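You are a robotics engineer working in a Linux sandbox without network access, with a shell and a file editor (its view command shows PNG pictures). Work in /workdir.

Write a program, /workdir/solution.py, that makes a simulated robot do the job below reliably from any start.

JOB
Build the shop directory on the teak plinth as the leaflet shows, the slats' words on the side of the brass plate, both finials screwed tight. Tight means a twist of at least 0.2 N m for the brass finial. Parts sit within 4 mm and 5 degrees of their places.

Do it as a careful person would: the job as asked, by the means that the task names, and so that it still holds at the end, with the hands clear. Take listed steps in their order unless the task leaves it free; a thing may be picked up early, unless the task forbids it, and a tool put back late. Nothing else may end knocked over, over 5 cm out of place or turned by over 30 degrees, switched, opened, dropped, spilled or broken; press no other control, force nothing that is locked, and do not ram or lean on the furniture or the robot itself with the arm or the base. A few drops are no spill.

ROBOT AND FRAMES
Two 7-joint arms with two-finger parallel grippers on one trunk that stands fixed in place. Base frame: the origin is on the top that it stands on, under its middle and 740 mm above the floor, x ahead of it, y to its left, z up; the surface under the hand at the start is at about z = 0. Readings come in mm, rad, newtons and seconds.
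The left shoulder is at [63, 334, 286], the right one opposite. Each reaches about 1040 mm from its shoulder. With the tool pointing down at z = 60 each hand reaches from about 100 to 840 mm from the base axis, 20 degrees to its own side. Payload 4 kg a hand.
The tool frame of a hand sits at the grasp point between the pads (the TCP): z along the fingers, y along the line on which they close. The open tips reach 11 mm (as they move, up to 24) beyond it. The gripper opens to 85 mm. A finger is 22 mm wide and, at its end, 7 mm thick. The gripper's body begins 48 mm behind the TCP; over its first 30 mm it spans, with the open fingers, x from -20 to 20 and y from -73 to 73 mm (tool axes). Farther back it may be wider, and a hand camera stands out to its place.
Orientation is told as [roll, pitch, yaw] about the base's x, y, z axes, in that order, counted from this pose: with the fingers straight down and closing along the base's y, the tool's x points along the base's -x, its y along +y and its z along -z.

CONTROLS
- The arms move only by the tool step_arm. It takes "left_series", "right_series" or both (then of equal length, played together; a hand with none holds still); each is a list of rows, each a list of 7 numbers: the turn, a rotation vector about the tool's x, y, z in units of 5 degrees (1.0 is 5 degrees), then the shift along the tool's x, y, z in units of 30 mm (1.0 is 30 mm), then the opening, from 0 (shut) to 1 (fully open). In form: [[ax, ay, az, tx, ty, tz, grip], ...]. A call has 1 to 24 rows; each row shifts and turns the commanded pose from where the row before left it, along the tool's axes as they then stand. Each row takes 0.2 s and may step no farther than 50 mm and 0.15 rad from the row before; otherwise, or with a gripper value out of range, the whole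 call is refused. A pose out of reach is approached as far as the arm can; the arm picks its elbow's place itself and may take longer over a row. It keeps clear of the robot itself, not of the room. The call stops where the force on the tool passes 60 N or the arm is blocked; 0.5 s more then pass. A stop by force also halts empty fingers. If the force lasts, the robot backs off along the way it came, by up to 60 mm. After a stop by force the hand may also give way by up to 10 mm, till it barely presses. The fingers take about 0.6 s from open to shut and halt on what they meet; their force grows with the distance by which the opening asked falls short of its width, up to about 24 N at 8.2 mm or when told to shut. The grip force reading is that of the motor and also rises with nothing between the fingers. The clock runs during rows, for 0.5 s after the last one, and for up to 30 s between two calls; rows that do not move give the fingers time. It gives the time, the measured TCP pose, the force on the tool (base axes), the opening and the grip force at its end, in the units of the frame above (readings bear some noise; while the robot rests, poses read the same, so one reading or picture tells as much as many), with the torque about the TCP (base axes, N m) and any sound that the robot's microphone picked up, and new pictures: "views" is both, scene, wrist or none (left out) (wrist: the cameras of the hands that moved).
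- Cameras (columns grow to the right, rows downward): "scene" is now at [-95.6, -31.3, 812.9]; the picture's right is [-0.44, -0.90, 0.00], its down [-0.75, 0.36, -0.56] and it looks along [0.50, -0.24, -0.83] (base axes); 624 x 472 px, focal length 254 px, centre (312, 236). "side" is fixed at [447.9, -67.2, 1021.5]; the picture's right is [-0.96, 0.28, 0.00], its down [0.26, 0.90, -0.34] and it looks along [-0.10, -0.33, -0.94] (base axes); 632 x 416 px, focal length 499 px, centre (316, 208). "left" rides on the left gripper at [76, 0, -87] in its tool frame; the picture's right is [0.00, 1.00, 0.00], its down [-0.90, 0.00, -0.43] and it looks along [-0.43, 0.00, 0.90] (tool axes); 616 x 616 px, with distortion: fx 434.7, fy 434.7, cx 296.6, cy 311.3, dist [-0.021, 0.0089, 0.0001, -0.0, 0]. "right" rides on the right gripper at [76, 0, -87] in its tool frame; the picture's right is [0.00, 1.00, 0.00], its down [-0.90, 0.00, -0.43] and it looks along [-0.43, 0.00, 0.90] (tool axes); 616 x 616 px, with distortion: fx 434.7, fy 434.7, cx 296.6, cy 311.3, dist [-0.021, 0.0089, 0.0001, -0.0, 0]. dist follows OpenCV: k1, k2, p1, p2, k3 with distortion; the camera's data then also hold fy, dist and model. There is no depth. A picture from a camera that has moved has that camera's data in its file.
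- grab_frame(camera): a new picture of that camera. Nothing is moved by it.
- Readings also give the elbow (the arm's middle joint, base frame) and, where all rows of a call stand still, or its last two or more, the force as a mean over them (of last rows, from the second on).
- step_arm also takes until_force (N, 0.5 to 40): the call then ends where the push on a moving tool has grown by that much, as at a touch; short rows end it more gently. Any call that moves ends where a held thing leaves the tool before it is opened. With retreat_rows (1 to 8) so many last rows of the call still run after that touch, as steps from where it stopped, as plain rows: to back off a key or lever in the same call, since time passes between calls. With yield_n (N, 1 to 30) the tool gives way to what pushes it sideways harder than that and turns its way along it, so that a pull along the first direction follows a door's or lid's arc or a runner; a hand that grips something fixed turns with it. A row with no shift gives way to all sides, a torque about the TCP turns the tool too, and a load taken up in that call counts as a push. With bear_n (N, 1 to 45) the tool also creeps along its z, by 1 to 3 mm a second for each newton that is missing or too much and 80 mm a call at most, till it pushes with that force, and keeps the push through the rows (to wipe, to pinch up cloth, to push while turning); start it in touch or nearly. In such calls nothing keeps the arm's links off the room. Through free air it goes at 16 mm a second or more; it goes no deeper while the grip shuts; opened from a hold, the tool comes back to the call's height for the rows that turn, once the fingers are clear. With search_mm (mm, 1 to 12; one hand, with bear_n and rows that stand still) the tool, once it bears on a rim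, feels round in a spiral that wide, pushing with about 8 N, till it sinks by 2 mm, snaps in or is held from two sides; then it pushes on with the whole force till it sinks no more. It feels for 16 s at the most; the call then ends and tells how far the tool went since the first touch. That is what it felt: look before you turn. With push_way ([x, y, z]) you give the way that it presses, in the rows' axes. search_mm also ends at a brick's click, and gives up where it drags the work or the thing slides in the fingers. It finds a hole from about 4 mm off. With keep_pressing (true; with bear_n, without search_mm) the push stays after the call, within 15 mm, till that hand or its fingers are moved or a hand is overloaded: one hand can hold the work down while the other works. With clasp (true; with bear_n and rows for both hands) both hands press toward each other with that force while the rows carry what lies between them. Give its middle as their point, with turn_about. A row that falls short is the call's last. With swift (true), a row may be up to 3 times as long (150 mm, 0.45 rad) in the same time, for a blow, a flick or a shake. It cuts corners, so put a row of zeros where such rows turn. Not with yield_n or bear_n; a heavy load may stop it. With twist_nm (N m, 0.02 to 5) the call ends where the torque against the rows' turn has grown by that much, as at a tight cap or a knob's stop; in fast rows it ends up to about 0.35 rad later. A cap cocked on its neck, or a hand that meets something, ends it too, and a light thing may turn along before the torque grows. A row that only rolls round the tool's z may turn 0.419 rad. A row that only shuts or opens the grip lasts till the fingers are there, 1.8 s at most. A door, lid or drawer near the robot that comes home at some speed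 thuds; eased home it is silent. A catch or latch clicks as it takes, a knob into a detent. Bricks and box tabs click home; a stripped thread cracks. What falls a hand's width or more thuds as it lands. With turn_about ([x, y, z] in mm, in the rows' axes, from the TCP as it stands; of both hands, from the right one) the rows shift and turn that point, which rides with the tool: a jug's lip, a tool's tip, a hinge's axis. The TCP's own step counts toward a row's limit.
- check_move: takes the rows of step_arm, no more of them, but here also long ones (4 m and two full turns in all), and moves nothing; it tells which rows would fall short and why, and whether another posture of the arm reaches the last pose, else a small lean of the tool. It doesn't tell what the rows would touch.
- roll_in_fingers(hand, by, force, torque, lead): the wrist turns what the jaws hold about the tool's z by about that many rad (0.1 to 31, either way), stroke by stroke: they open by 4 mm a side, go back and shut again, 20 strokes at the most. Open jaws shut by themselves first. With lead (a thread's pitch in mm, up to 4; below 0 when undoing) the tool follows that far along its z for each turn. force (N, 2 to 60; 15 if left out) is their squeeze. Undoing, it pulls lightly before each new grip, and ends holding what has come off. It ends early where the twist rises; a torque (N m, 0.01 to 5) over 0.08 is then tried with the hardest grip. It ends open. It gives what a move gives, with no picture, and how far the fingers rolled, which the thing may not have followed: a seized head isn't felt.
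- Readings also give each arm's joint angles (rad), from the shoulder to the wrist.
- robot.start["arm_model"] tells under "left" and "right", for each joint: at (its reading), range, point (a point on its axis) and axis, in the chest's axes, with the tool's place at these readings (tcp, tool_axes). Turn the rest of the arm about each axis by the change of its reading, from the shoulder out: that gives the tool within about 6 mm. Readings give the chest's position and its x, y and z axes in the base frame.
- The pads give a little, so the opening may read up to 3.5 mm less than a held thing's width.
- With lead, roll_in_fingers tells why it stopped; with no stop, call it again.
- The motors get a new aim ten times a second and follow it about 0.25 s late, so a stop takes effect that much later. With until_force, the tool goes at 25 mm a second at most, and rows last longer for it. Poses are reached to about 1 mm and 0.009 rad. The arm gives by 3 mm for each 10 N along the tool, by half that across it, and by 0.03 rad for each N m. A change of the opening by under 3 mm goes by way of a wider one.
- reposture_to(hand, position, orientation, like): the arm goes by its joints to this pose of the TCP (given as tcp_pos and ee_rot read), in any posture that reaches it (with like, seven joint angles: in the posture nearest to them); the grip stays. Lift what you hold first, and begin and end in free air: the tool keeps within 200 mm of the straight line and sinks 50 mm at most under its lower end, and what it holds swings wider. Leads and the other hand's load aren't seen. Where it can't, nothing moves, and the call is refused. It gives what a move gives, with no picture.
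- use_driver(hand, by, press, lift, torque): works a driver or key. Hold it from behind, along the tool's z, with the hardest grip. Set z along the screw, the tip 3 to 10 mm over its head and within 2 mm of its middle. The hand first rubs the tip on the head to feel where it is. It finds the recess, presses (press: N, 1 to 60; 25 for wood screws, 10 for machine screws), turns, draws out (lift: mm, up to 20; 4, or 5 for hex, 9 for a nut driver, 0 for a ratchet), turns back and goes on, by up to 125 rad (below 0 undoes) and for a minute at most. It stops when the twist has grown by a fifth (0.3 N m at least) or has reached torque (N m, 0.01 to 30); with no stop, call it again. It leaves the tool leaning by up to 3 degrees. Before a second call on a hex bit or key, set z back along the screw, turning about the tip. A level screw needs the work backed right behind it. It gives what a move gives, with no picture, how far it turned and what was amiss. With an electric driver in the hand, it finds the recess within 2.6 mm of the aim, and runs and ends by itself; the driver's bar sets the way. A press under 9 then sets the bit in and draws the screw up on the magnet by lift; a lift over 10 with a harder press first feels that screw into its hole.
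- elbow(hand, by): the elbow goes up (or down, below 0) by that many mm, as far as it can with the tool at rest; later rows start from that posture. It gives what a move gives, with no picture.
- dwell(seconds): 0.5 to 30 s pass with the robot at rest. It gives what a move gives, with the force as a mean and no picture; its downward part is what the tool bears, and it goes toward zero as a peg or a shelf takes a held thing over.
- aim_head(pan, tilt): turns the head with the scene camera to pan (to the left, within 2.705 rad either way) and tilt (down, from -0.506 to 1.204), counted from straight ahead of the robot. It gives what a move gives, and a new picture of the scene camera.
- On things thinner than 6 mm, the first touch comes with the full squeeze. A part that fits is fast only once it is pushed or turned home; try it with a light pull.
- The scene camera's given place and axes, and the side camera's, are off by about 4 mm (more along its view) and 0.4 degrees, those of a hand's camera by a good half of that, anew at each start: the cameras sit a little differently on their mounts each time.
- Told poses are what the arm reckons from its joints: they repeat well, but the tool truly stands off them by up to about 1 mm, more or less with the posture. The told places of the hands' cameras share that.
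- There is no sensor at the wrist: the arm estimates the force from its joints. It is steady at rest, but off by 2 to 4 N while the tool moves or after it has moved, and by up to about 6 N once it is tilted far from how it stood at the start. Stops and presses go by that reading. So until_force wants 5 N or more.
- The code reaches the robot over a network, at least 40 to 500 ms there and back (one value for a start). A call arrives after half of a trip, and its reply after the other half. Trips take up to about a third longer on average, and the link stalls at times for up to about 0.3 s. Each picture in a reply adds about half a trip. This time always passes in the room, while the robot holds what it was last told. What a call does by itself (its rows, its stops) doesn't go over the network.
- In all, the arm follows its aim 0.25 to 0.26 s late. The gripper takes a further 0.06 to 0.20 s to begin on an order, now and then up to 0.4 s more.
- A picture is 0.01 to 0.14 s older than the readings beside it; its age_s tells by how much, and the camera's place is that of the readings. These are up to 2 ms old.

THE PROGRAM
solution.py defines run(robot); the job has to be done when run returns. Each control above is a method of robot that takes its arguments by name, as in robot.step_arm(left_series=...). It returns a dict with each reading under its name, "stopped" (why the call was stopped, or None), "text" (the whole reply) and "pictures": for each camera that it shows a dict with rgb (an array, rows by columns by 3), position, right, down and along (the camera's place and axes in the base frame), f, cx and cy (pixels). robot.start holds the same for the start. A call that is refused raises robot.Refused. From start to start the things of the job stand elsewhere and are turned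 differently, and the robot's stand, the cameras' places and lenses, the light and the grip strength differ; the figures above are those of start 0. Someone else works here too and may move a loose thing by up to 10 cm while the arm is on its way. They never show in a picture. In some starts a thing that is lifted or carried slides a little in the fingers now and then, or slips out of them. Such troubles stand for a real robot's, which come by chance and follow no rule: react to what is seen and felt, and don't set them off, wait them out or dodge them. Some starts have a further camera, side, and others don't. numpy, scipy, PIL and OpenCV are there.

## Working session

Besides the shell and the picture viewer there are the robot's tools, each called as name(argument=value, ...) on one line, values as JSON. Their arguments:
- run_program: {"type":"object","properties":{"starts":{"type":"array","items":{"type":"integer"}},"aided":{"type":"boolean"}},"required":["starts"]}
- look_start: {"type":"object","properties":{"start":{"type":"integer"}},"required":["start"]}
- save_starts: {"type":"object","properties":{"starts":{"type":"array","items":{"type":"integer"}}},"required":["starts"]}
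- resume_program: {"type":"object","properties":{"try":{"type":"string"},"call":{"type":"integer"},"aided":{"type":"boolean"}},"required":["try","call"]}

Start 0 reads:
time_s: 0.0
left_tcp_pos: [457.2, -53.0, 369.3]
left_ee_rot: [-0.002, 0.0, 0.002]
left_contact_force: [0.0, 0.0, 0.0]
left_wrist_torque: [0.0, 0.0, 0.0]
left_grip_width: 85.2
left_grip_force: 0.0
left_joint angles: [0.695, 0.618, -0.173, 0.803, 0.099, 1.724, 2.321]
left_elbow: [249.9, 179.1, 628.8]
right_tcp_pos: [415.5, -579.4, 307.4]
right_ee_rot: [0.0, 0.0, 0.002]
right_contact_force: [0.0, 0.0, 0.0]
right_wrist_torque: [0.0, 0.0, 0.0]
right_grip_width: 85.2
right_grip_force: 0.1
right_joint angles: [-0.316, 0.316, 0.417, 1.497, -0.129, 1.356, -2.398]
right_elbow: [184.7, -376.9, 685.0]
chest position: [-0.0, -0.2, 285.7]
chest axes: [[1.0, 0.0004, 0.0], [-0.0004, 1.0, 0.0], [0.0, 0.0, 1.0]]
head pan, tilt: [-0.452, 0.981]
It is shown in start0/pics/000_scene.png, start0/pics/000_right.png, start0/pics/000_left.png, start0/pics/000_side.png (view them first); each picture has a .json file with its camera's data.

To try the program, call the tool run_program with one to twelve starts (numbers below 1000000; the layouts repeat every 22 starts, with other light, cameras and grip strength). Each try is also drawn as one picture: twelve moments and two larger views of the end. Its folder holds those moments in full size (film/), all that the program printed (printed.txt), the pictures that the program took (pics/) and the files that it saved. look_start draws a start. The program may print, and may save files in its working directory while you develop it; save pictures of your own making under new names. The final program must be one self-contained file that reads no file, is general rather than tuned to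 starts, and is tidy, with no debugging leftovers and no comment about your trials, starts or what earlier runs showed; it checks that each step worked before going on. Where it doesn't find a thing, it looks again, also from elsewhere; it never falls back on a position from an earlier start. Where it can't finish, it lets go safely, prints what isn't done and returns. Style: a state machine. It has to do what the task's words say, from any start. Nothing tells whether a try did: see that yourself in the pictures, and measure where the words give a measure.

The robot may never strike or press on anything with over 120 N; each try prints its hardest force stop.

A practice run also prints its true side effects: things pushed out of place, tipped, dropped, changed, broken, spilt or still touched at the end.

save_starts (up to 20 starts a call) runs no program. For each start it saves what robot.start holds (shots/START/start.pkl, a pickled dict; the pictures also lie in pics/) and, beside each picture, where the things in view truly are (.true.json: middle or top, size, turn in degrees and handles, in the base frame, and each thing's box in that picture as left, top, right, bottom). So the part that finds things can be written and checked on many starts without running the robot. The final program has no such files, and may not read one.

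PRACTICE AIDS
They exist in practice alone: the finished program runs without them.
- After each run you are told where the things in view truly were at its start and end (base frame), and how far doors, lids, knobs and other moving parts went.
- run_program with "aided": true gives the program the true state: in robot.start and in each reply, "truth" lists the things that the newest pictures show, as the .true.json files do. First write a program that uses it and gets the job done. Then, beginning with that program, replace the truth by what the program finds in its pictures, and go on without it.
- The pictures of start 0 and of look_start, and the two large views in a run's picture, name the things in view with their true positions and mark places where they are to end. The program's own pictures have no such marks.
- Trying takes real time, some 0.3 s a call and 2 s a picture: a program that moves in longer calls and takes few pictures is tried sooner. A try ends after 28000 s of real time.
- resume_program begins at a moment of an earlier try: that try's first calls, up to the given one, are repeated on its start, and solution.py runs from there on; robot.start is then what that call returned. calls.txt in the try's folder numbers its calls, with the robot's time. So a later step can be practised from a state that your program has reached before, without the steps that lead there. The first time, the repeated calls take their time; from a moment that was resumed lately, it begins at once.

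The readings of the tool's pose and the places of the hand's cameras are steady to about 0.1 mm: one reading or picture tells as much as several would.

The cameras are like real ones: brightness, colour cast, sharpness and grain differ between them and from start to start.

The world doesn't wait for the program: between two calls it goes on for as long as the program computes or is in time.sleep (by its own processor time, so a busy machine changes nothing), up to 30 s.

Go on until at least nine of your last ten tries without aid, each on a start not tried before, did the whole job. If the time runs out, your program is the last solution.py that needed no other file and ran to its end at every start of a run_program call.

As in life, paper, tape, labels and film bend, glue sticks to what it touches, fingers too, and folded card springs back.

```bash
cd /workdir; ls -laR . | head -60; cat start0/pics/*.json; nproc; free -g; python3 -V
```

```text
.:
total 16
drwxr-xr-x  4 agent agent 4096 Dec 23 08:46 .
drwxr-xr-x 22 root  root  4096 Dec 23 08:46 ..
drwxr-xr-x  2 agent agent 4096 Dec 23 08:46 pics
drwxr-xr-x  3 agent agent 4096 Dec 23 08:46 start0

./pics:
total 8
drwxr-xr-x 2 agent agent 4096 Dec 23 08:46 .
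drwxr-xr-x 4 agent agent 4096 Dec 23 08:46 ..

./start0:
total 12
drwxr-xr-x 3 agent agent 4096 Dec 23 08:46 .
drwxr-xr-x 4 agent agent 4096 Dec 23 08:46 ..
drwxr-xr-x 2 agent agent 4096 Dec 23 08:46 pics

./start0/pics:
total 1864
drwxr-xr-x 2 agent agent   4096 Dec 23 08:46 .
drwxr-xr-x 3 agent agent   4096 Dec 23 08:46 ..
-rw-r--r-- 1 agent agent    269 Jan  1  1970 000_left.json
-rw-r--r-- 1 agent agent 444955 Jan  1  1970 000_left.png
-rw-r--r-- 1 agent agent    268 Jan  1  1970 000_right.json
-rw-r--r-- 1 agent agent 559717 Jan  1  1970 000_right.png
-rw-r--r-- 1 agent agent    192 Jan  1  1970 000_scene.json
-rw-r--r-- 1 agent agent 454965 Jan  1  1970 000_scene.png
-rw-r--r-- 1 agent agent    195 Jan  1  1970 000_side.json
-rw-r--r-- 1 agent agent 415271 Jan  1  1970 000_side.png
{"position": [380.6, -53.9, 455.8], "right": [-0.0029, 1.0, -0.0018], "down": [0.9025, 0.0033, 0.4307], "along": [0.4307, -0.0004, -0.9025], "f": 434.7, "cx": 296.6, "cy": 311.3, "fy": 434.7, "dist": [-0.021, 0.0089, 0.0001, -0.0, 0], "model": "radial", "age_s": 0.026}{"position": [340.1, -579.4, 394.5], "right": [-0.003, 1.0, -0.0005], "down": [0.9028, 0.0029, 0.4301], "along": [0.4301, 0.0009, -0.9028], "f": 434.7, "cx": 296.6, "cy": 311.3, "fy": 434.7, "dist": [-0.021, 0.0089, 0.0001, -0.0, 0], "model": "radial", "age_s": 0.048}{"position": [-95.6, -31.3, 812.9], "right": [-0.4359, -0.9, 0.0], "down": [-0.7477, 0.3621, -0.5566], "along": [0.501, -0.2426, -0.8307], "f": 254.0, "cx": 312.0, "cy": 236.0, "age_s": 0.031}{"position": [447.9, -67.2, 1021.5], "right": [-0.9596, 0.2813, 0.0], "down": [0.2641, 0.901, -0.3441], "along": [-0.0968, -0.3302, -0.9389], "f": 499.1, "cx": 316.0, "cy": 208.0, "age_s": 0.091}2
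               total        used        free      shared  buff/cache   available
Mem:               3           0           3           0           0           3
Swap:              0           0           0
Python 3.13.15
```

View /workdir/start0/pics/000_scene.png

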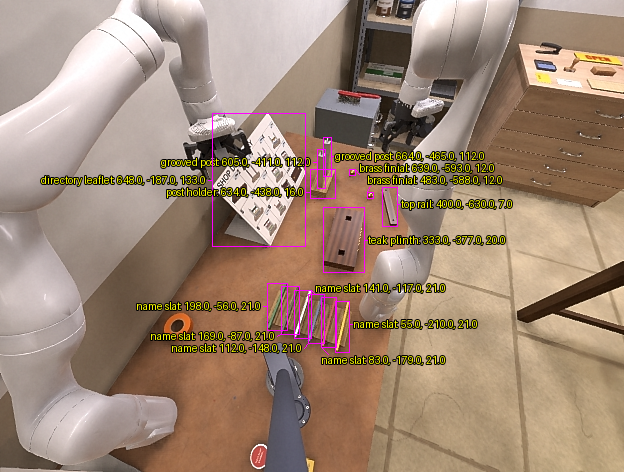

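View /workdir/start0/pics/000_right.png

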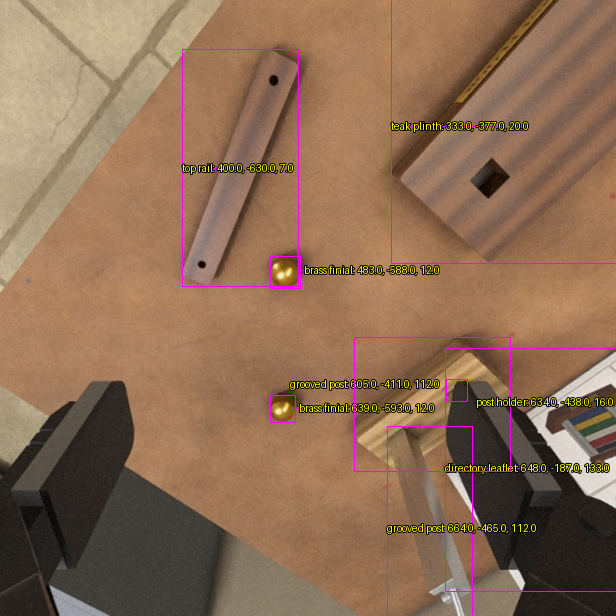

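View /workdir/start0/pics/000_left.png

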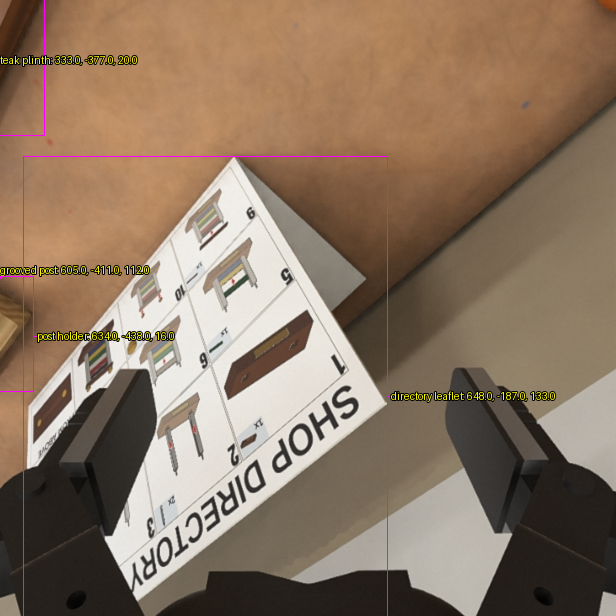

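View /workdir/start0/pics/000_side.png

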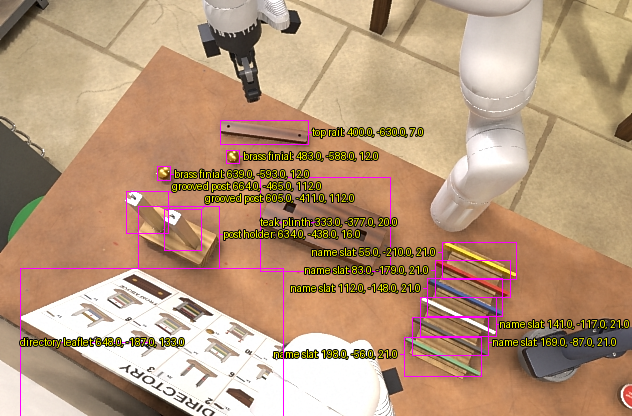

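save_starts(starts=[0,1,2,3,4,5,6,7,8,9,10,11,12,13,14,15,16,17,18,19])

```text
shots/0: start.pkl, pics/000_scene.true.json, pics/000_right.true.json, pics/000_left.true.json, pics/000_side.true.json
shots/1: start.pkl, pics/000_scene.true.json, pics/000_right.true.json, pics/000_left.true.json, pics/000_side.true.json
shots/2: start.pkl, pics/000_scene.true.json, pics/000_right.true.json, pics/000_left.true.json, pics/000_side.true.json
shots/3: start.pkl, pics/000_scene.true.json, pics/000_right.true.json, pics/000_left.true.json, pics/000_side.true.json
shots/4: start.pkl, pics/000_scene.true.json, pics/000_right.true.json, pics/000_left.true.json, pics/000_side.true.json
shots/5: start.pkl, pics/000_scene.true.json, pics/000_right.true.json, pics/000_left.true.json, pics/000_side.true.json
shots/6: start.pkl, pics/000_scene.true.json, pics/000_right.true.json, pics/000_left.true.json, pics/000_side.true.json
shots/7: start.pkl, pics/000_scene.true.json, pics/000_right.true.json, pics/000_left.true.json, pics/000_side.true.json
shots/8: start.pkl, pics/000_scene.true.json, pics/000_right.true.json, pics/000_left.true.json, pics/000_side.true.json
shots/9: start.pkl, pics/000_scene.true.json, pics/000_right.true.json, pics/000_left.true.json, pics/000_side.true.json
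shots/10: start.pkl, pics/000_scene.true.json, pics/000_right.true.json, pics/000_left.true.json, pics/000_side.true.json
shots/11: start.pkl, pics/000_scene.true.json, pics/000_right.true.json, pics/000_left.true.json, pics/000_side.true.json
shots/12: start.pkl, pics/000_scene.true.json, pics/000_right.true.json, pics/000_left.true.json, pics/000_side.true.json
shots/13: start.pkl, pics/000_scene.true.json, pics/000_right.true.json, pics/000_left.true.json, pics/000_side.true.json
shots/14: start.pkl, pics/000_scene.true.json, pics/000_right.true.json, pics/000_left.true.json, pics/000_side.true.json
shots/15: start.pkl, pics/000_scene.true.json, pics/000_right.true.json, pics/000_left.true.json, pics/000_side.true.json
shots/16: start.pkl, pics/000_scene.true.json, pics/000_right.true.json, pics/000_left.true.json, pics/000_side.true.json
shots/17: start.pkl, pics/000_scene.true.json, pics/000_right.true.json, pics/000_left.true.json, pics/000_side.true.json
shots/18: start.pkl, pics/000_scene.true.json, pics/000_right.true.json, pics/000_left.true.json, pics/000_side.true.json
shots/19: start.pkl, pics/000_scene.true.json, pics/000_right.true.json, pics/000_left.true.json, pics/000_side.true.json
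```

save_starts(starts=[20,21,22,23])

```text
shots/20: start.pkl, pics/000_scene.true.json, pics/000_right.true.json, pics/000_left.true.json, pics/000_side.true.json
shots/21: start.pkl, pics/000_scene.true.json, pics/000_right.true.json, pics/000_left.true.json, pics/000_side.true.json
shots/22: start.pkl, pics/000_scene.true.json, pics/000_right.true.json, pics/000_left.true.json, pics/000_side.true.json
shots/23: start.pkl, pics/000_scene.true.json, pics/000_right.true.json, pics/000_left.true.json, pics/000_side.true.json
```

```bash
cd /workdir; ls shots/0 shots/0/pics; cat shots/0/pics/000_scene.true.json; echo; python3 -c "
import pickle
d=pickle.load(open('shots/0/start.pkl','rb'))
for k,v in d.items():
    if k=='pictures':
        for c,p in v.items(): print(c,{a:(b if a!='rgb' else b.shape) for a,b in p.items()})
    else: print(k,repr(v))
"; pip list 2>/dev/null
```

```text
shots/0:
pics
start.pkl

shots/0/pics:
000_left.json
000_left.png
000_left.true.json
000_right.json
000_right.png
000_right.true.json
000_scene.json
000_scene.png
000_scene.true.json
000_side.json
000_side.png
000_side.true.json
{"time_s": 0.0, "things": [{"name": "teak plinth", "centre": [333.0, -377.0, 20.0], "size": [250.0, 111.0, 39.0], "yaw": -39.0, "tilt": 0, "foot_top_z": [0.0, 39.0], "box": [323, 207, 364, 272]}, {"name": "top rail", "centre": [400.0, -630.0, 7.0], "size": [200.0, 28.0, 14.0], "yaw": -25.0, "tilt": 0, "foot_top_z": [0.0, 14.0], "box": [382, 187, 397, 226]}, {"name": "grooved post", "centre": [605.0, -411.0, 112.0], "size": [22.0, 22.0, 211.0], "yaw": -43.0, "tilt": 0, "foot_top_z": [6.0, 217.0], "box": [317, 149, 325, 188]}, {"name": "grooved post", "centre": [664.0, -465.0, 112.0], "size": [22.0, 22.0, 211.0], "yaw": -43.0, "tilt": 0, "foot_top_z": [6.0, 217.0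], "box": [323, 137, 331, 176]}, {"name": "name slat", "centre": [112.0, -148.0, 21.0], "size": [150.0, 6.0, 26.0], "yaw": -43.0, "tilt": 0, "foot_top_z": [8.0, 34.0], "box": [308, 294, 324, 343]}, {"name": "name slat", "centre": [55.0, -210.0, 21.0], "size": [150.0, 6.0, 26.0], "yaw": -43.0, "tilt": 0, "foot_top_z": [8.0, 34.0], "box": [335, 301, 349, 352]}, {"name": "name slat", "centre": [198.0, -56.0, 21.0], "size": [150.0, 6.0, 26.0], "yaw": -43.0, "tilt": 0, "foot_top_z": [8.0, 34.0], "box": [267, 283, 287, 330]}, {"name": "name slat", "centre": [141.0, -117.0, 21.0], "size": [150.0, 6.0, 26.0], "yaw": -43.0, "tilt": 0, "foot_top_z": [8.0, 34.0], "box": [294, 290, 311, 338]}, {"name": "name slat", "centre": [83.0, -179.0, 21.0], "size": [150.0, 6.0, 26.0], "yaw": -43.0, "tilt": 0, "foot_top_z": [8.0, 34.0], "box": [321, 297, 336, 347]}, {"name": "name slat", "centre": [169.0, -87.0, 21.0], "size": [150.0, 6.0, 26.0], "yaw": -43.0, "tilt": 0, "foot_top_z": [8.0, 34.0], "box": [281, 286, 299, 334]}, {"name": "brass finial", "centre": [483.0, -588.0, 12.0], "size": [27.0, 27.0, 24.0], "yaw": -13.0, "tilt": 0, "foot_top_z": [0.0, 24.0], "box": [367, 192, 373, 198]}, {"name": "brass finial", "centre": [639.0, -593.0, 12.0], "size": [27.0, 27.0, 24.0], "yaw": -47.0, "tilt": 0, "foot_top_z": [0.0, 24.0], "box": [349, 169, 355, 175]}, {"name": "directory leaflet", "centre": [648.0, -187.0, 133.0], "size": [420.0, 193.0, 265.0], "yaw": -43.0, "tilt": 0, "foot_top_z": [0.0, 265.0], "box": [212, 113, 305, 246]}, {"name": "post holder", "centre": [634.0, -438.0, 16.0], "size": [150.0, 70.0, 32.0], "yaw": -43.0, "tilt": 0, "foot_top_z": [0.0, 32.0], "box": [310, 169, 335, 198]}]}
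stopped None
text 'time_s: 0.0\nleft_tcp_pos: [457.2, -53.0, 369.3]\nleft_ee_rot: [-0.002, 0.0, 0.002]\nleft_contact_force: [0.0, 0.0, 0.0]\nleft_wrist_torque: [0.0, 0.0, 0.0]\nleft_grip_width: 85.2\nleft_grip_force: 0.0\nleft_joint angles: [0.695, 0.618, -0.173, 0.803, 0.099, 1.724, 2.321]\nleft_elbow: [249.9, 179.1, 628.8]\nright_tcp_pos: [415.5, -579.4, 307.4]\nright_ee_rot: [0.0, 0.0, 0.002]\nright_contact_force: [0.0, 0.0, 0.0]\nright_wrist_torque: [0.0, 0.0, 0.0]\nright_grip_width: 85.2\nright_grip_force: 0.1\nright_joint angles: [-0.316, 0.316, 0.417, 1.497, -0.129, 1.356, -2.398]\nright_elbow: [184.7, -376.9, 685.0]\nchest position: [-0.0, -0.2, 285.7]\nchest axes: [[1.0, 0.0004, 0.0], [-0.0004, 1.0, 0.0], [0.0, 0.0, 1.0]]\nhead pan, tilt: [-0.452, 0.981]'
time_s 0.0
left_tcp_pos [457.2, -53.0, 369.3]
left_ee_rot [-0.002, 0.0, 0.002]
left_contact_force [0.0, 0.0, 0.0]
left_wrist_torque [0.0, 0.0, 0.0]
left_grip_width 85.2
left_grip_force 0.0
left_joint angles [0.695, 0.618, -0.173, 0.803, 0.099, 1.724, 2.321]
left_elbow [249.9, 179.1, 628.8]
right_tcp_pos [415.5, -579.4, 307.4]
right_ee_rot [0.0, 0.0, 0.002]
right_contact_force [0.0, 0.0, 0.0]
right_wrist_torque [0.0, 0.0, 0.0]
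right_grip_width 85.2
right_grip_force 0.1
right_joint angles [-0.316, 0.316, 0.417, 1.497, -0.129, 1.356, -2.398]
right_elbow [184.7, -376.9, 685.0]
chest position [-0.0, -0.2, 285.7]
chest axes [[1.0, 0.0004, 0.0], [-0.0004, 1.0, 0.0], [0.0, 0.0, 1.0]]
head pan, tilt [-0.452, 0.981]
scene {'position': array([-95.6, -31.3, 812.9]), 'right': array([-0.4359, -0.9   ,  0.    ]), 'down': array([-0.7477,  0.3621, -0.5566]), 'along': array([ 0.501 , -0.2426, -0.8307]), 'f': 254.0, 'cx': 312.0, 'cy': 236.0, 'age_s': 0.031, 'rgb': (472, 624, 3)}
right {'position': array([ 340.1, -579.4,  394.5]), 'right': array([-3.e-03,  1.e+00, -5.e-04]), 'down': array([0.9028, 0.0029, 0.4301]), 'along': array([ 4.301e-01,  9.000e-04, -9.028e-01]), 'f': 434.7, 'cx': 296.6, 'cy': 311.3, 'fy': 434.7, 'dist': array([-0.021 ,  0.0089,  0.0001, -0.    ,  0.    ]), 'model': 'radial', 'age_s': 0.048, 'rgb': (616, 616, 3)}
left {'position': array([380.6, -53.9, 455.8]), 'right': array([-0.0029,  1.    , -0.0018]), 'down': array([0.9025, 0.0033, 0.4307]), 'along': array([ 4.307e-01, -4.000e-04, -9.025e-01]), 'f': 434.7, 'cx': 296.6, 'cy': 311.3, 'fy': 434.7, 'dist': array([-0.021 ,  0.0089,  0.0001, -0.    ,  0.    ]), 'model': 'radial', 'age_s': 0.026, 'rgb': (616, 616, 3)}
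side {'position': array([ 447.9,  -67.2, 1021.5]), 'right': array([-0.9596,  0.2813,  0.    ]), 'down': array([ 0.2641,  0.901 , -0.3441]), 'along': array([-0.0968, -0.3302, -0.9389]), 'f': 499.1, 'cx': 316.0, 'cy': 208.0, 'age_s': 0.091, 'rgb': (416, 632, 3)}
arm_model {'left': {'at': [0.69499, 0.61785, -0.17261, 0.8032, 0.10036, 1.72526, 2.32059], 'range': [[-3.05433, 3.05433], [-2.19911, 2.19911], [-3.05433, 3.05433], [0.03491, 2.53073], [-3.05433, 3.05433], [-2.04204, 2.04204], [-3.05433, 3.05433]], 'point': [[60.0, 330.0, -128.3], [63.4, 334.1, 0.0], [161.1, 261.0, 171.5], [250.0, 178.7, 343.6], [385.7, 23.8, 376.6], [457.0, -52.8, 393.1], [457.0, -53.2, 225.6]], 'axis': [[0.0, 0.0, -1.0], [0.6404, 0.768, 0.0], [0.445, -0.371, 0.8151], [0.7384, 0.667, -0.0995], [0.6737, -0.7225, 0.1553], [0.7315, 0.6819, -0.0005], [0.0007, -0.0015, -1.0]], 'slides': [False, False, False, False, False, False, False], 'tcp': [457.1, -53.4, 83.6], 'tool_axes': [[-1.0, -0.0006, -0.0007], [-0.0006, 1.0, -0.0015], [0.0007, -0.0015, -1.0]]}, 'right': {'at': [-0.31608, 0.31608, 0.41731, 1.49732, -0.12933, 1.35542, -2.39826], 'range': [[-3.05433, 3.05433], [-2.19911, 2.19911], [-3.05433, 3.05433], [0.03491, 2.53073], [-3.05433, 3.05433], [-2.04204, 2.04204], [-3.05433, 3.05433]], 'point': [[60.0, -330.0, -128.3], [58.3, -335.1, 0.0], [118.5, -361.5, 200.0], [184.8, -377.0, 399.2], [338.9, -509.9, 353.8], [415.3, -579.8, 331.2], [415.4, -579.7, 163.7]], 'axis': [[0.0, 0.0, 1.0], [0.3108, 0.9505, 0.0], [-0.2954, 0.0966, -0.9505], [0.6503, 0.7492, -0.126], [-0.7197, 0.6606, 0.2136], [0.6762, 0.7367, 0.0], [-0.0001, 0.0001, 1.0]], 'slides': [False, False, False, False, False, False, False], 'tcp': [415.5, -579.7, 21.7], 'tool_axes': [[-1.0, -0.0007, -0.0001], [-0.0007, 1.0, -0.0001], [0.0001, -0.0001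, -1.0]]}}
```

```bash
cd /workdir; cat > summ.py <<'E'
import json,pickle,glob
for s in range(24):
    d=pickle.load(open(f'shots/{s}/start.pkl','rb'))
    th={}
    for f in glob.glob(f'shots/{s}/pics/*.true.json'):
        for t in json.load(open(f))['things']:
            th[(t['name'],tuple(t['centre']))]=t
    print('==',s,'L',d['left_tcp_pos'],d['left_ee_rot'],'R',d['right_tcp_pos'],d['right_ee_rot'],'head',d['head pan, tilt'],'chest',d['chest position'], {c:(p['rgb'].shape[:2],p['f']) for c,p in d['pictures'].items()})
    for k in sorted(th):
        t=th[k]; print('   ',t['name'],t['centre'],t['size'],t['yaw'],t['tilt'],[k for k in t if k not in('name','centre','size','yaw','tilt','foot_top_z','box')])
E
python3 summ.py | head -150; python3 -c "import scipy,cv2,numpy;print(scipy.__version__,cv2.__version__,numpy.__version__)"; python3 -c "import matplotlib" ; python3 -c "import torch"; python3 -c "import sklearn"; which gcc
```

```text
== 0 L [457.2, -53.0, 369.3] [-0.002, 0.0, 0.002] R [415.5, -579.4, 307.4] [0.0, 0.0, 0.002] head [-0.452, 0.981] chest [-0.0, -0.2, 285.7] {'scene': ((472, 624), 254.0), 'right': ((616, 616), 434.7), 'left': ((616, 616), 434.7), 'side': ((416, 632), 499.1)}
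    brass finial [483.0, -588.0, 12.0] [27.0, 27.0, 24.0] -13.0 0 []
    brass finial [639.0, -593.0, 12.0] [27.0, 27.0, 24.0] -47.0 0 []
    directory leaflet [648.0, -187.0, 133.0] [420.0, 193.0, 265.0] -43.0 0 []
    grooved post [605.0, -411.0, 112.0] [22.0, 22.0, 211.0] -43.0 0 []
    grooved post [664.0, -465.0, 112.0] [22.0, 22.0, 211.0] -43.0 0 []
    name slat [55.0, -210.0, 21.0] [150.0, 6.0, 26.0] -43.0 0 []
    name slat [83.0, -179.0, 21.0] [150.0, 6.0, 26.0] -43.0 0 []
    name slat [112.0, -148.0, 21.0] [150.0, 6.0, 26.0] -43.0 0 []
    name slat [141.0, -117.0, 21.0] [150.0, 6.0, 26.0] -43.0 0 []
    name slat [169.0, -87.0, 21.0] [150.0, 6.0, 26.0] -43.0 0 []
    name slat [198.0, -56.0, 21.0] [150.0, 6.0, 26.0] -43.0 0 []
    post holder [634.0, -438.0, 16.0] [150.0, 70.0, 32.0] -43.0 0 []
    teak plinth [333.0, -377.0, 20.0] [250.0, 111.0, 39.0] -39.0 0 []
    top rail [400.0, -630.0, 7.0] [200.0, 28.0, 14.0] -25.0 0 []
== 1 L [452.1, -84.3, 320.8] [-0.002, -0.001, 0.0] R [415.8, -543.4, 362.1] [0.0, 0.0, 0.0] head [-1.281, 1.065] chest [0.2, 0.0, 285.8] {'scene': ((472, 624), 288.0), 'right': ((616, 616), 434.7), 'left': ((616, 616), 434.7), 'side': ((416, 632), 406.5)}
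    brass finial [93.0, -818.0, 12.0] [27.0, 27.0, 24.0] -101.0 0 []
    brass finial [115.0, -727.0, 12.0] [27.0, 27.0, 24.0] -124.0 0 []
    directory leaflet [378.0, -506.0, 133.0] [420.0, 193.0, 265.0] -84.0 0 []
    grooved post [232.0, -792.0, 112.0] [22.0, 22.0, 211.0] -63.0 0 []
    grooved post [268.0, -864.0, 112.0] [22.0, 22.0, 211.0] -63.0 0 []
    name slat [-46.0, -160.0, 21.0] [150.0, 6.0, 26.0] -104.0 0 []
    name slat [-5.0, -170.0, 21.0] [150.0, 6.0, 26.0] -104.0 0 []
    name slat [36.0, -180.0, 21.0] [150.0, 6.0, 26.0] -104.0 0 []
    name slat [77.0, -190.0, 21.0] [150.0, 6.0, 26.0] -104.0 0 []
    name slat [117.0, -200.0, 21.0] [150.0, 6.0, 26.0] -104.0 0 []
    name slat [158.0, -210.0, 21.0] [150.0, 6.0, 26.0] -104.0 0 []
    reflective tape roll [510.0, -20.0, 13.0] [76.0, 76.0, 25.0] -90.0 0 []
    teak plinth [134.0, -537.0, 20.0] [250.0, 111.0, 39.0] -80.0 0 []
    top rail [3.0, -676.0, 7.0] [200.0, 28.0, 14.0] -86.0 0 []
== 2 L [451.8, -84.8, 285.9] [0.0, 0.0, 0.0] R [403.0, -450.8, 306.9] [0.0, 0.0, 0.0] head [-0.475, 0.993] chest [-0.1, -0.2, 286.0] {'scene': ((472, 624), 274.1), 'right': ((616, 616), 434.7), 'left': ((616, 616), 434.7), 'side': ((416, 632), 370.4)}
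    brass finial [503.0, -531.0, 12.0] [27.0, 27.0, 24.0] -78.0 0 []
    brass finial [541.0, -463.0, 12.0] [27.0, 27.0, 24.0] -19.0 0 []
    directory leaflet [595.0, -248.0, 133.0] [420.0, 193.0, 265.0] -44.0 0 []
    grooved post [643.0, -520.0, 112.0] [22.0, 22.0, 211.0] -45.0 0 []
    grooved post [700.0, -577.0, 112.0] [22.0, 22.0, 211.0] -45.0 0 []
    name slat [71.0, -146.0, 21.0] [150.0, 6.0, 26.0] -50.0 0 []
    name slat [103.0, -119.0, 21.0] [150.0, 6.0, 26.0] -50.0 0 []
    name slat [135.0, -92.0, 21.0] [150.0, 6.0, 26.0] -50.0 0 []
    name slat [167.0, -65.0, 21.0] [150.0, 6.0, 26.0] -50.0 0 []
    name slat [200.0, -37.0, 21.0] [150.0, 6.0, 26.0] -50.0 0 []
    name slat [232.0, -10.0, 21.0] [150.0, 6.0, 26.0] -50.0 0 []
    post holder [672.0, -549.0, 16.0] [150.0, 70.0, 32.0] -45.0 0 []
    slat holder [151.0, -78.0, 9.0] [110.0, 250.0, 17.0] -50.0 0 []
    teak plinth [321.0, -377.0, 20.0] [250.0, 111.0, 39.0] -26.0 0 []
    top rail [458.0, -694.0, 7.0] [200.0, 28.0, 14.0] -28.0 0 []
== 3 L [459.7, -13.3, 364.3] [0.0, 0.0, 0.0] R [443.8, -621.9, 313.3] [0.0, 0.0, 0.0] head [-0.417, 1.025] chest [0.0, 0.2, 285.6] {'scene': ((472, 624), 317.1), 'right': ((616, 616), 434.7), 'left': ((616, 616), 434.7), 'side': ((416, 632), 503.7)}
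    brass finial [451.0, -549.0, 12.0] [27.0, 27.0, 24.0] -59.0 0 []
    brass finial [503.0, -606.0, 12.0] [27.0, 27.0, 24.0] -67.0 0 []
    directory leaflet [595.0, -202.0, 133.0] [420.0, 193.0, 265.0] -49.0 0 []
    grooved post [542.0, -515.0, 112.0] [22.0, 22.0, 211.0] -26.0 0 []
    grooved post [614.0, -550.0, 112.0] [22.0, 22.0, 211.0] -26.0 0 []
    name slat [12.0, -204.0, 21.0] [150.0, 6.0, 26.0] -39.0 0 []
    name slat [39.0, -172.0, 21.0] [150.0, 6.0, 26.0] -39.0 0 []
    name slat [65.0, -139.0, 21.0] [150.0, 6.0, 26.0] -39.0 0 []
    name slat [92.0, -107.0, 21.0] [150.0, 6.0, 26.0] -39.0 0 []
    name slat [119.0, -74.0, 21.0] [150.0, 6.0, 26.0] -39.0 0 []
    name slat [145.0, -42.0, 21.0] [150.0, 6.0, 26.0] -39.0 0 []
    post holder [578.0, -532.0, 16.0] [150.0, 70.0, 32.0] -26.0 0 []
    teak plinth [315.0, -387.0, 20.0] [250.0, 111.0, 39.0] -43.0 0 []
    top rail [382.0, -616.0, 7.0] [200.0, 28.0, 14.0] -41.0 0 []
== 4 L [455.4, -60.0, 369.2] [0.0, 0.0, 0.0] R [376.0, -449.4, 349.7] [0.0, 0.0, 0.002] head [-0.819, 0.99] chest [-0.1, -0.0, 285.8] {'scene': ((472, 624), 237.7), 'right': ((616, 616), 434.7), 'left': ((616, 616), 434.7), 'side': ((416, 632), 455.0)}
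    brass finial [470.0, -543.0, 12.0] [27.0, 27.0, 24.0] -17.0 0 []
    brass finial [505.0, -500.0, 12.0] [27.0, 27.0, 24.0] -54.0 0 []
    directory leaflet [628.0, -174.0, 133.0] [420.0, 193.0, 265.0] -47.0 0 []
    grooved post [602.0, -539.0, 112.0] [22.0, 22.0, 211.0] -27.0 0 []
    grooved post [673.0, -576.0, 112.0] [22.0, 22.0, 211.0] -27.0 0 []
    name slat [71.0, -145.0, 21.0] [150.0, 6.0, 26.0] -81.0 0 []
    name slat [113.0, -138.0, 21.0] [150.0, 6.0, 26.0] -81.0 0 []
    name slat [154.0, -131.0, 21.0] [150.0, 6.0, 26.0] -81.0 0 []
    name slat [196.0, -124.0, 21.0] [150.0, 6.0, 26.0] -81.0 0 []
    name slat [237.0, -117.0, 21.0] [150.0, 6.0, 26.0] -81.0 0 []
    name slat [278.0, -110.0, 21.0] [150.0, 6.0, 26.0] -81.0 0 []
    post holder [637.0, -557.0, 16.0] [150.0, 70.0, 32.0] -27.0 0 []
    teak plinth [370.0, -356.0, 20.0] [250.0, 111.0, 39.0] -28.0 0 []
    top rail [325.0, -618.0, 7.0] [200.0, 28.0, 14.0] -42.0 0 []
== 5 L [454.0, -73.9, 369.0] [0.0, 0.0, 0.0] R [417.2, -468.1, 364.2] [0.0, 0.0, 0.0] head [-0.649, 1.044] chest [-0.1, -0.1, 285.8] {'scene': ((472, 624), 257.6), 'right': ((616, 616), 434.7), 'left': ((616, 616), 434.7), 'side': ((416, 632), 513.1)}
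    brass finial [504.0, -587.0, 12.0] [27.0, 27.0, 24.0] -24.0 0 []
    brass finial [537.0, -533.0, 12.0] [27.0, 27.0, 24.0] -42.0 0 []
    directory leaflet [530.0, -165.0, 133.0] [420.0, 193.0, 265.0] -47.0 0 []
    grooved post [658.0, -468.0, 112.0] [22.0, 22.0, 211.0] -44.0 0 []
    grooved post [716.0, -523.0, 112.0] [22.0, 22.0, 211.0] -44.0 0 []
    name slat [33.0, -182.0, 21.0] [150.0, 6.0, 26.0] -39.0 0 []
    name slat [60.0, -149.0, 21.0] [150.0, 6.0, 26.0] -39.0 0 []
    name slat [86.0, -116.0, 21.0] [150.0, 6.0, 26.0] -39.0 0 []
    name slat [113.0, -84.0, 21.0] [150.0, 6.0, 26.0] -39.0 0 []
    name slat [139.0, -51.0, 21.0] [150.0, 6.0, 26.0] -39.0 0 []
    name slat [165.0, -18.0, 21.0] [150.0, 6.0, 26.0] -39.0 0 []
    post holder [687.0, -495.0, 16.0] [150.0, 70.0, 32.0] -44.0 0 []
    teak plinth [381.0, -387.0, 20.0] [250.0, 111.0, 39.0] -60.0 0 []
    top rail [415.0, -685.0, 7.0] [200.0, 28.0, 14.0] -61.0 0 []
== 6 L [456.7, -60.1, 369.0] [0.0, -0.002, 0.0] R [466.8, -590.1, 269.7] [0.0, 0.0, 0.002] head [-0.644, 0.981] chest [-0.1, 0.1, 285.9] {'scene': ((472, 624), 243.8), 'right': ((616, 616), 434.7), 'left': ((616, 616), 434.7), 'side': ((416, 632), 424.2)}
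    brass finial [332.0, -602.0, 12.0] [27.0, 27.0, 24.0] -21.0 0 []
    brass finial [445.0, -539.0, 12.0] [27.0, 27.0, 24.0] -47.0 0 []
    directory leaflet [529.0, -192.0, 133.0] [420.0, 193.0, 265.0] -42.0 0 []
    grooved post [495.0, -435.0, 112.0] [22.0, 22.0, 211.0] -29.0 0 []
    grooved post [565.0, -474.0, 112.0] [22.0, 22.0, 211.0] -29.0 0 []
    name slat [56.0, -181.0, 21.0] [150.0, 6.0, 26.0] -54.0 0 []
    name slat [90.0, -156.0, 21.0] [150.0, 6.0, 26.0] -54.0 0 []
    name slat [123.0, -131.0, 21.0] [150.0, 6.0, 26.0] -54.0 0 []
    name slat [157.0, -106.0, 21.0] [150.0, 6.0, 26.0] -54.0 0 []
    name slat [191.0, -81.0, 21.0] [150.0, 6.0, 26.0] -54.0 0 []
    name slat [225.0, -56.0, 21.0] [150.0, 6.0, 26.0] -54.0 0 []
    post holder [530.0, -454.0, 16.0] [150.0, 70.0, 32.0] -29.0 0 []
    teak plinth [290.0, -365.0, 20.0] [250.0, 111.0, 39.0] -57.0 0 []
    top rail [472.0, -636.0, 7.0] [200.0, 28.0, 14.0] -48.0 0 []
== 7 L [542.6, -20.2, 304.1] [-0.002, 0.0, 0.0] R [463.6, -523.5, 272.3] [0.0, 0.0, 0.0] head [-0.845, 0.97] chest [-0.1, 0.1, 285.8] {'scene': ((472, 624), 317.7), 'right': ((616, 616), 434.7), 'left': ((616, 616), 434.7), 'side': ((416, 632), 571.5)}
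    brass finial [349.0, -561.0, 12.0] [27.0, 27.0, 24.0] -42.0 0 []
    brass finial [587.0, -508.0, 12.0] [27.0, 27.0, 24.0] -41.0 0 []
    directory leaflet [597.0, -234.0, 133.0] [420.0, 193.0, 265.0] -49.0 0 []
    grooved post [631.0, -566.0, 112.0] [22.0, 22.0, 211.0] -47.0 0 []
    grooved post [685.0, -624.0, 112.0] [22.0, 22.0, 211.0] -47.0 0 []
    name slat [24.0, -184.0, 21.0] [150.0, 6.0, 26.0] -43.0 0 []
    name slat [53.0, -153.0, 21.0] [150.0, 6.0, 26.0] -43.0 0 []
    name slat [82.0, -122.0, 21.0] [150.0, 6.0, 26.0] -43.0 0 []
    name slat [111.0, -92.0, 21.0] [150.0, 6.0, 26.0] -43.0 0 []
    name slat [139.0, -61.0, 21.0] [150.0, 6.0, 26.0] -43.0 0 []
    name slat [168.0, -30.0, 21.0] [150.0, 6.0, 26.0] -43.0 0 []
    post holder [658.0, -595.0, 16.0] [150.0, 70.0, 32.0] -47.0 0 []
    teak plinth [387.0, -417.0, 20.0] [250.0, 111.0, 39.0] -40.0 0 []
    top rail [467.0, -657.0, 7.0] [200.0, 28.0, 14.0] -42.0 0 []
== 8 L [369.6, -74.0, 321.3] [0.0, 0.0, 0.002] R [472.9, -558.3, 331.5] [0.0, -0.002, 0.0] head [-0.473, 0.944] chest [-0.0, 0.2, 285.8] {'scene': ((472, 624), 300.4), 'right': ((616, 616), 434.7), 'left': ((616, 616), 434.7), 'side': ((416, 632), 489.7)}
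    brass finial [469.0, -527.0, 12.0] [27.0, 27.0, 24.0] -26.0 0 []
    brass finial [543.0, -630.0, 12.0] [27.0, 27.0, 24.0] -65.0 0 []
    directory leaflet [518.0, -173.0, 133.0] [420.0, 193.0, 265.0] -60.0 0 []
    grooved post [595.0, -533.0, 112.0] [22.0, 22.0, 211.0] -62.0 0 []
    grooved post [633.0, -603.0, 112.0] [22.0, 22.0, 211.0] -62.0 0 []
    name slat [94.0, -159.0, 21.0] [150.0, 6.0, 26.0] -39.0 0 []
    name slat [121.0, -126.0, 21.0] [150.0, 6.0, 26.0] -39.0 0 []
    name slat [147.0, -94.0, 21.0] [150.0, 6.0, 26.0] -39.0 0 []
    name slat [174.0, -61.0, 21.0] [150.0, 6.0, 26.0] -39.0 0 []
    name slat [200.0, -29.0, 21.0] [150.0, 6.0, 26.0] -39.0 0 []
    name slat [227.0, 4.0, 21.0] [150.0, 6.0, 26.0] -39.0 0 []
    post holder [614.0, -568.0, 16.0] [150.0, 70.0, 32.0] -62.0 0 []
    slat holder [161.0, -78.0, 9.0] [110.0, 250.0, 17.0] -39.0 0 []
    teak plinth [354.0, -377.0, 20.0] [250.0, 111.0, 39.0] -38.0 0 []
    top rail [413.0, -608.0, 7.0] [200.0, 28.0, 14.0] -34.0 0 []
== 9 L [458.3, -33.6, 368.5] [0.0, 0.0, 0.0] R [469.2, -553.6, 319.1] [0.0, -0.002, 0.0] head [-0.387, 0.979] chest [-0.0, -0.2, 286.0] {'scene': ((472, 624), 314.5), 'right': ((616, 616), 434.7), 'left': ((616, 616), 434.7), 'side': ((416, 632), 492.2)}
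    brass finial [363.0, -567.0, 12.0] [27.0, 27.0, 24.0] -39.0 0 []
    brass finial [600.0, -616.0, 12.0] [27.0, 27.0, 24.0] -38.0 0 []
    directory leaflet [498.0, -162.0, 133.0] [420.0, 193.0, 265.0] -40.0 0 []
    grooved post [604.0, -456.0, 112.0] [22.0, 22.0, 211.0] -73.0 0 []
    grooved post [628.0, -532.0, 112.0] [22.0, 22.0, 211.0] -73.0 0 []
    name slat [110.0, -132.0, 21.0] [150.0, 6.0, 26.0] -39.0 0 []
    name slat [137.0, -100.0, 21.0] [150.0, 6.0, 26.0] -39.0 0 []
    name slat [163.0, -67.0, 21.0] [150.0, 6.0, 26.0] -39.0 0 []
    name slat [190.0, -35.0, 21.0] [150.0, 6.0, 26.0] -39.0 0 []
    name slat [217.0, -2.0, 21.0] [150.0, 6.0, 26.0] -39.0 0 []
    name slat [243.0, 30.0, 21.0] [150.0, 6.0, 26.0] -39.0 0 []
    post holder [616.0, -494.0, 16.0] [150.0, 70.0, 32.0] -73.0 0 []
1.16.1 4.12.0 2.3.5Traceback (most recent call last):
  File "/workdir/summ.py", line 10, in <module>
    t=th[k]; print('   ',t['name'],t['centre'],t['size'],t['yaw'],t['tilt'],[k for k in t if k not in('name','centre','size','yaw','tilt','foot_top_z','box')])
             ~~~~~^^^^^^^^^^^^^^^^^^^^^^^^^^^^^^^^^^^^^^^^^^^^^^^^^^^^^^^^^^^^^^^^^^^^^^^^^^^^^^^^^^^^^^^^^^^^^^^^^^^^^^^^^^^^^^^^^^^^^^^^^^^^^^^^^^^^^^^^^^^^^
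BrokenPipeError: [Errno 32] Broken pipe
Traceback (most recent call last):
  File "<string>", line 1, in <module>
    import matplotlib
ModuleNotFoundError: No module named 'matplotlib'
Traceback (most recent call last):
  File "<string>", line 1, in <module>
    import torch
ModuleNotFoundError: No module named 'torch'
Traceback (most recent call last):
  File "<string>", line 1, in <module>
    import sklearn
ModuleNotFoundError: No module named 'sklearn'
which: no gcc in (/usr/local/sbin:/usr/local/bin:/usr/sbin:/usr/bin:/sbin:/bin)
```

```bash
cd /workdir; mkdir -p tmp; cat > mont.py <<'E'
import sys,cv2,numpy as np
def mont(files,cols,out,scale=1.0,labels=None):
    ims=[cv2.imread(f) if isinstance(f,str) else f for f in files]
    h=max(i.shape[0] for i in ims);w=max(i.shape[1] for i in ims)
    rows=(len(ims)+cols-1)//cols
    M=np.zeros((rows*h,cols*w,3),np.uint8)
    for k,i in enumerate(ims):
        i=i.copy()
        if labels: cv2.putText(i,str(labels[k]),(3,18),0,0.6,(0,255,0),2)
        M[k//cols*h:k//cols*h+i.shape[0],k%cols*w:k%cols*w+i.shape[1]]=i
    if scale!=1: M=cv2.resize(M,None,fx=scale,fy=scale,interpolation=cv2.INTER_AREA if scale<1 else cv2.INTER_CUBIC)
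    cv2.imwrite(out,M)
if __name__=='__main__':
    mont(sys.argv[4:],int(sys.argv[2]),sys.argv[1],float(sys.argv[3]),[f.split('/')[-1][:-4] for f in sys.argv[4:]])
E
python3 -c "
from mont import *
mont([f'shots/{s}/pics/000_scene.png' for s in range(9)],3,'tmp/a.png',labels=list(range(9)))
"
```

```text
(no output)
```

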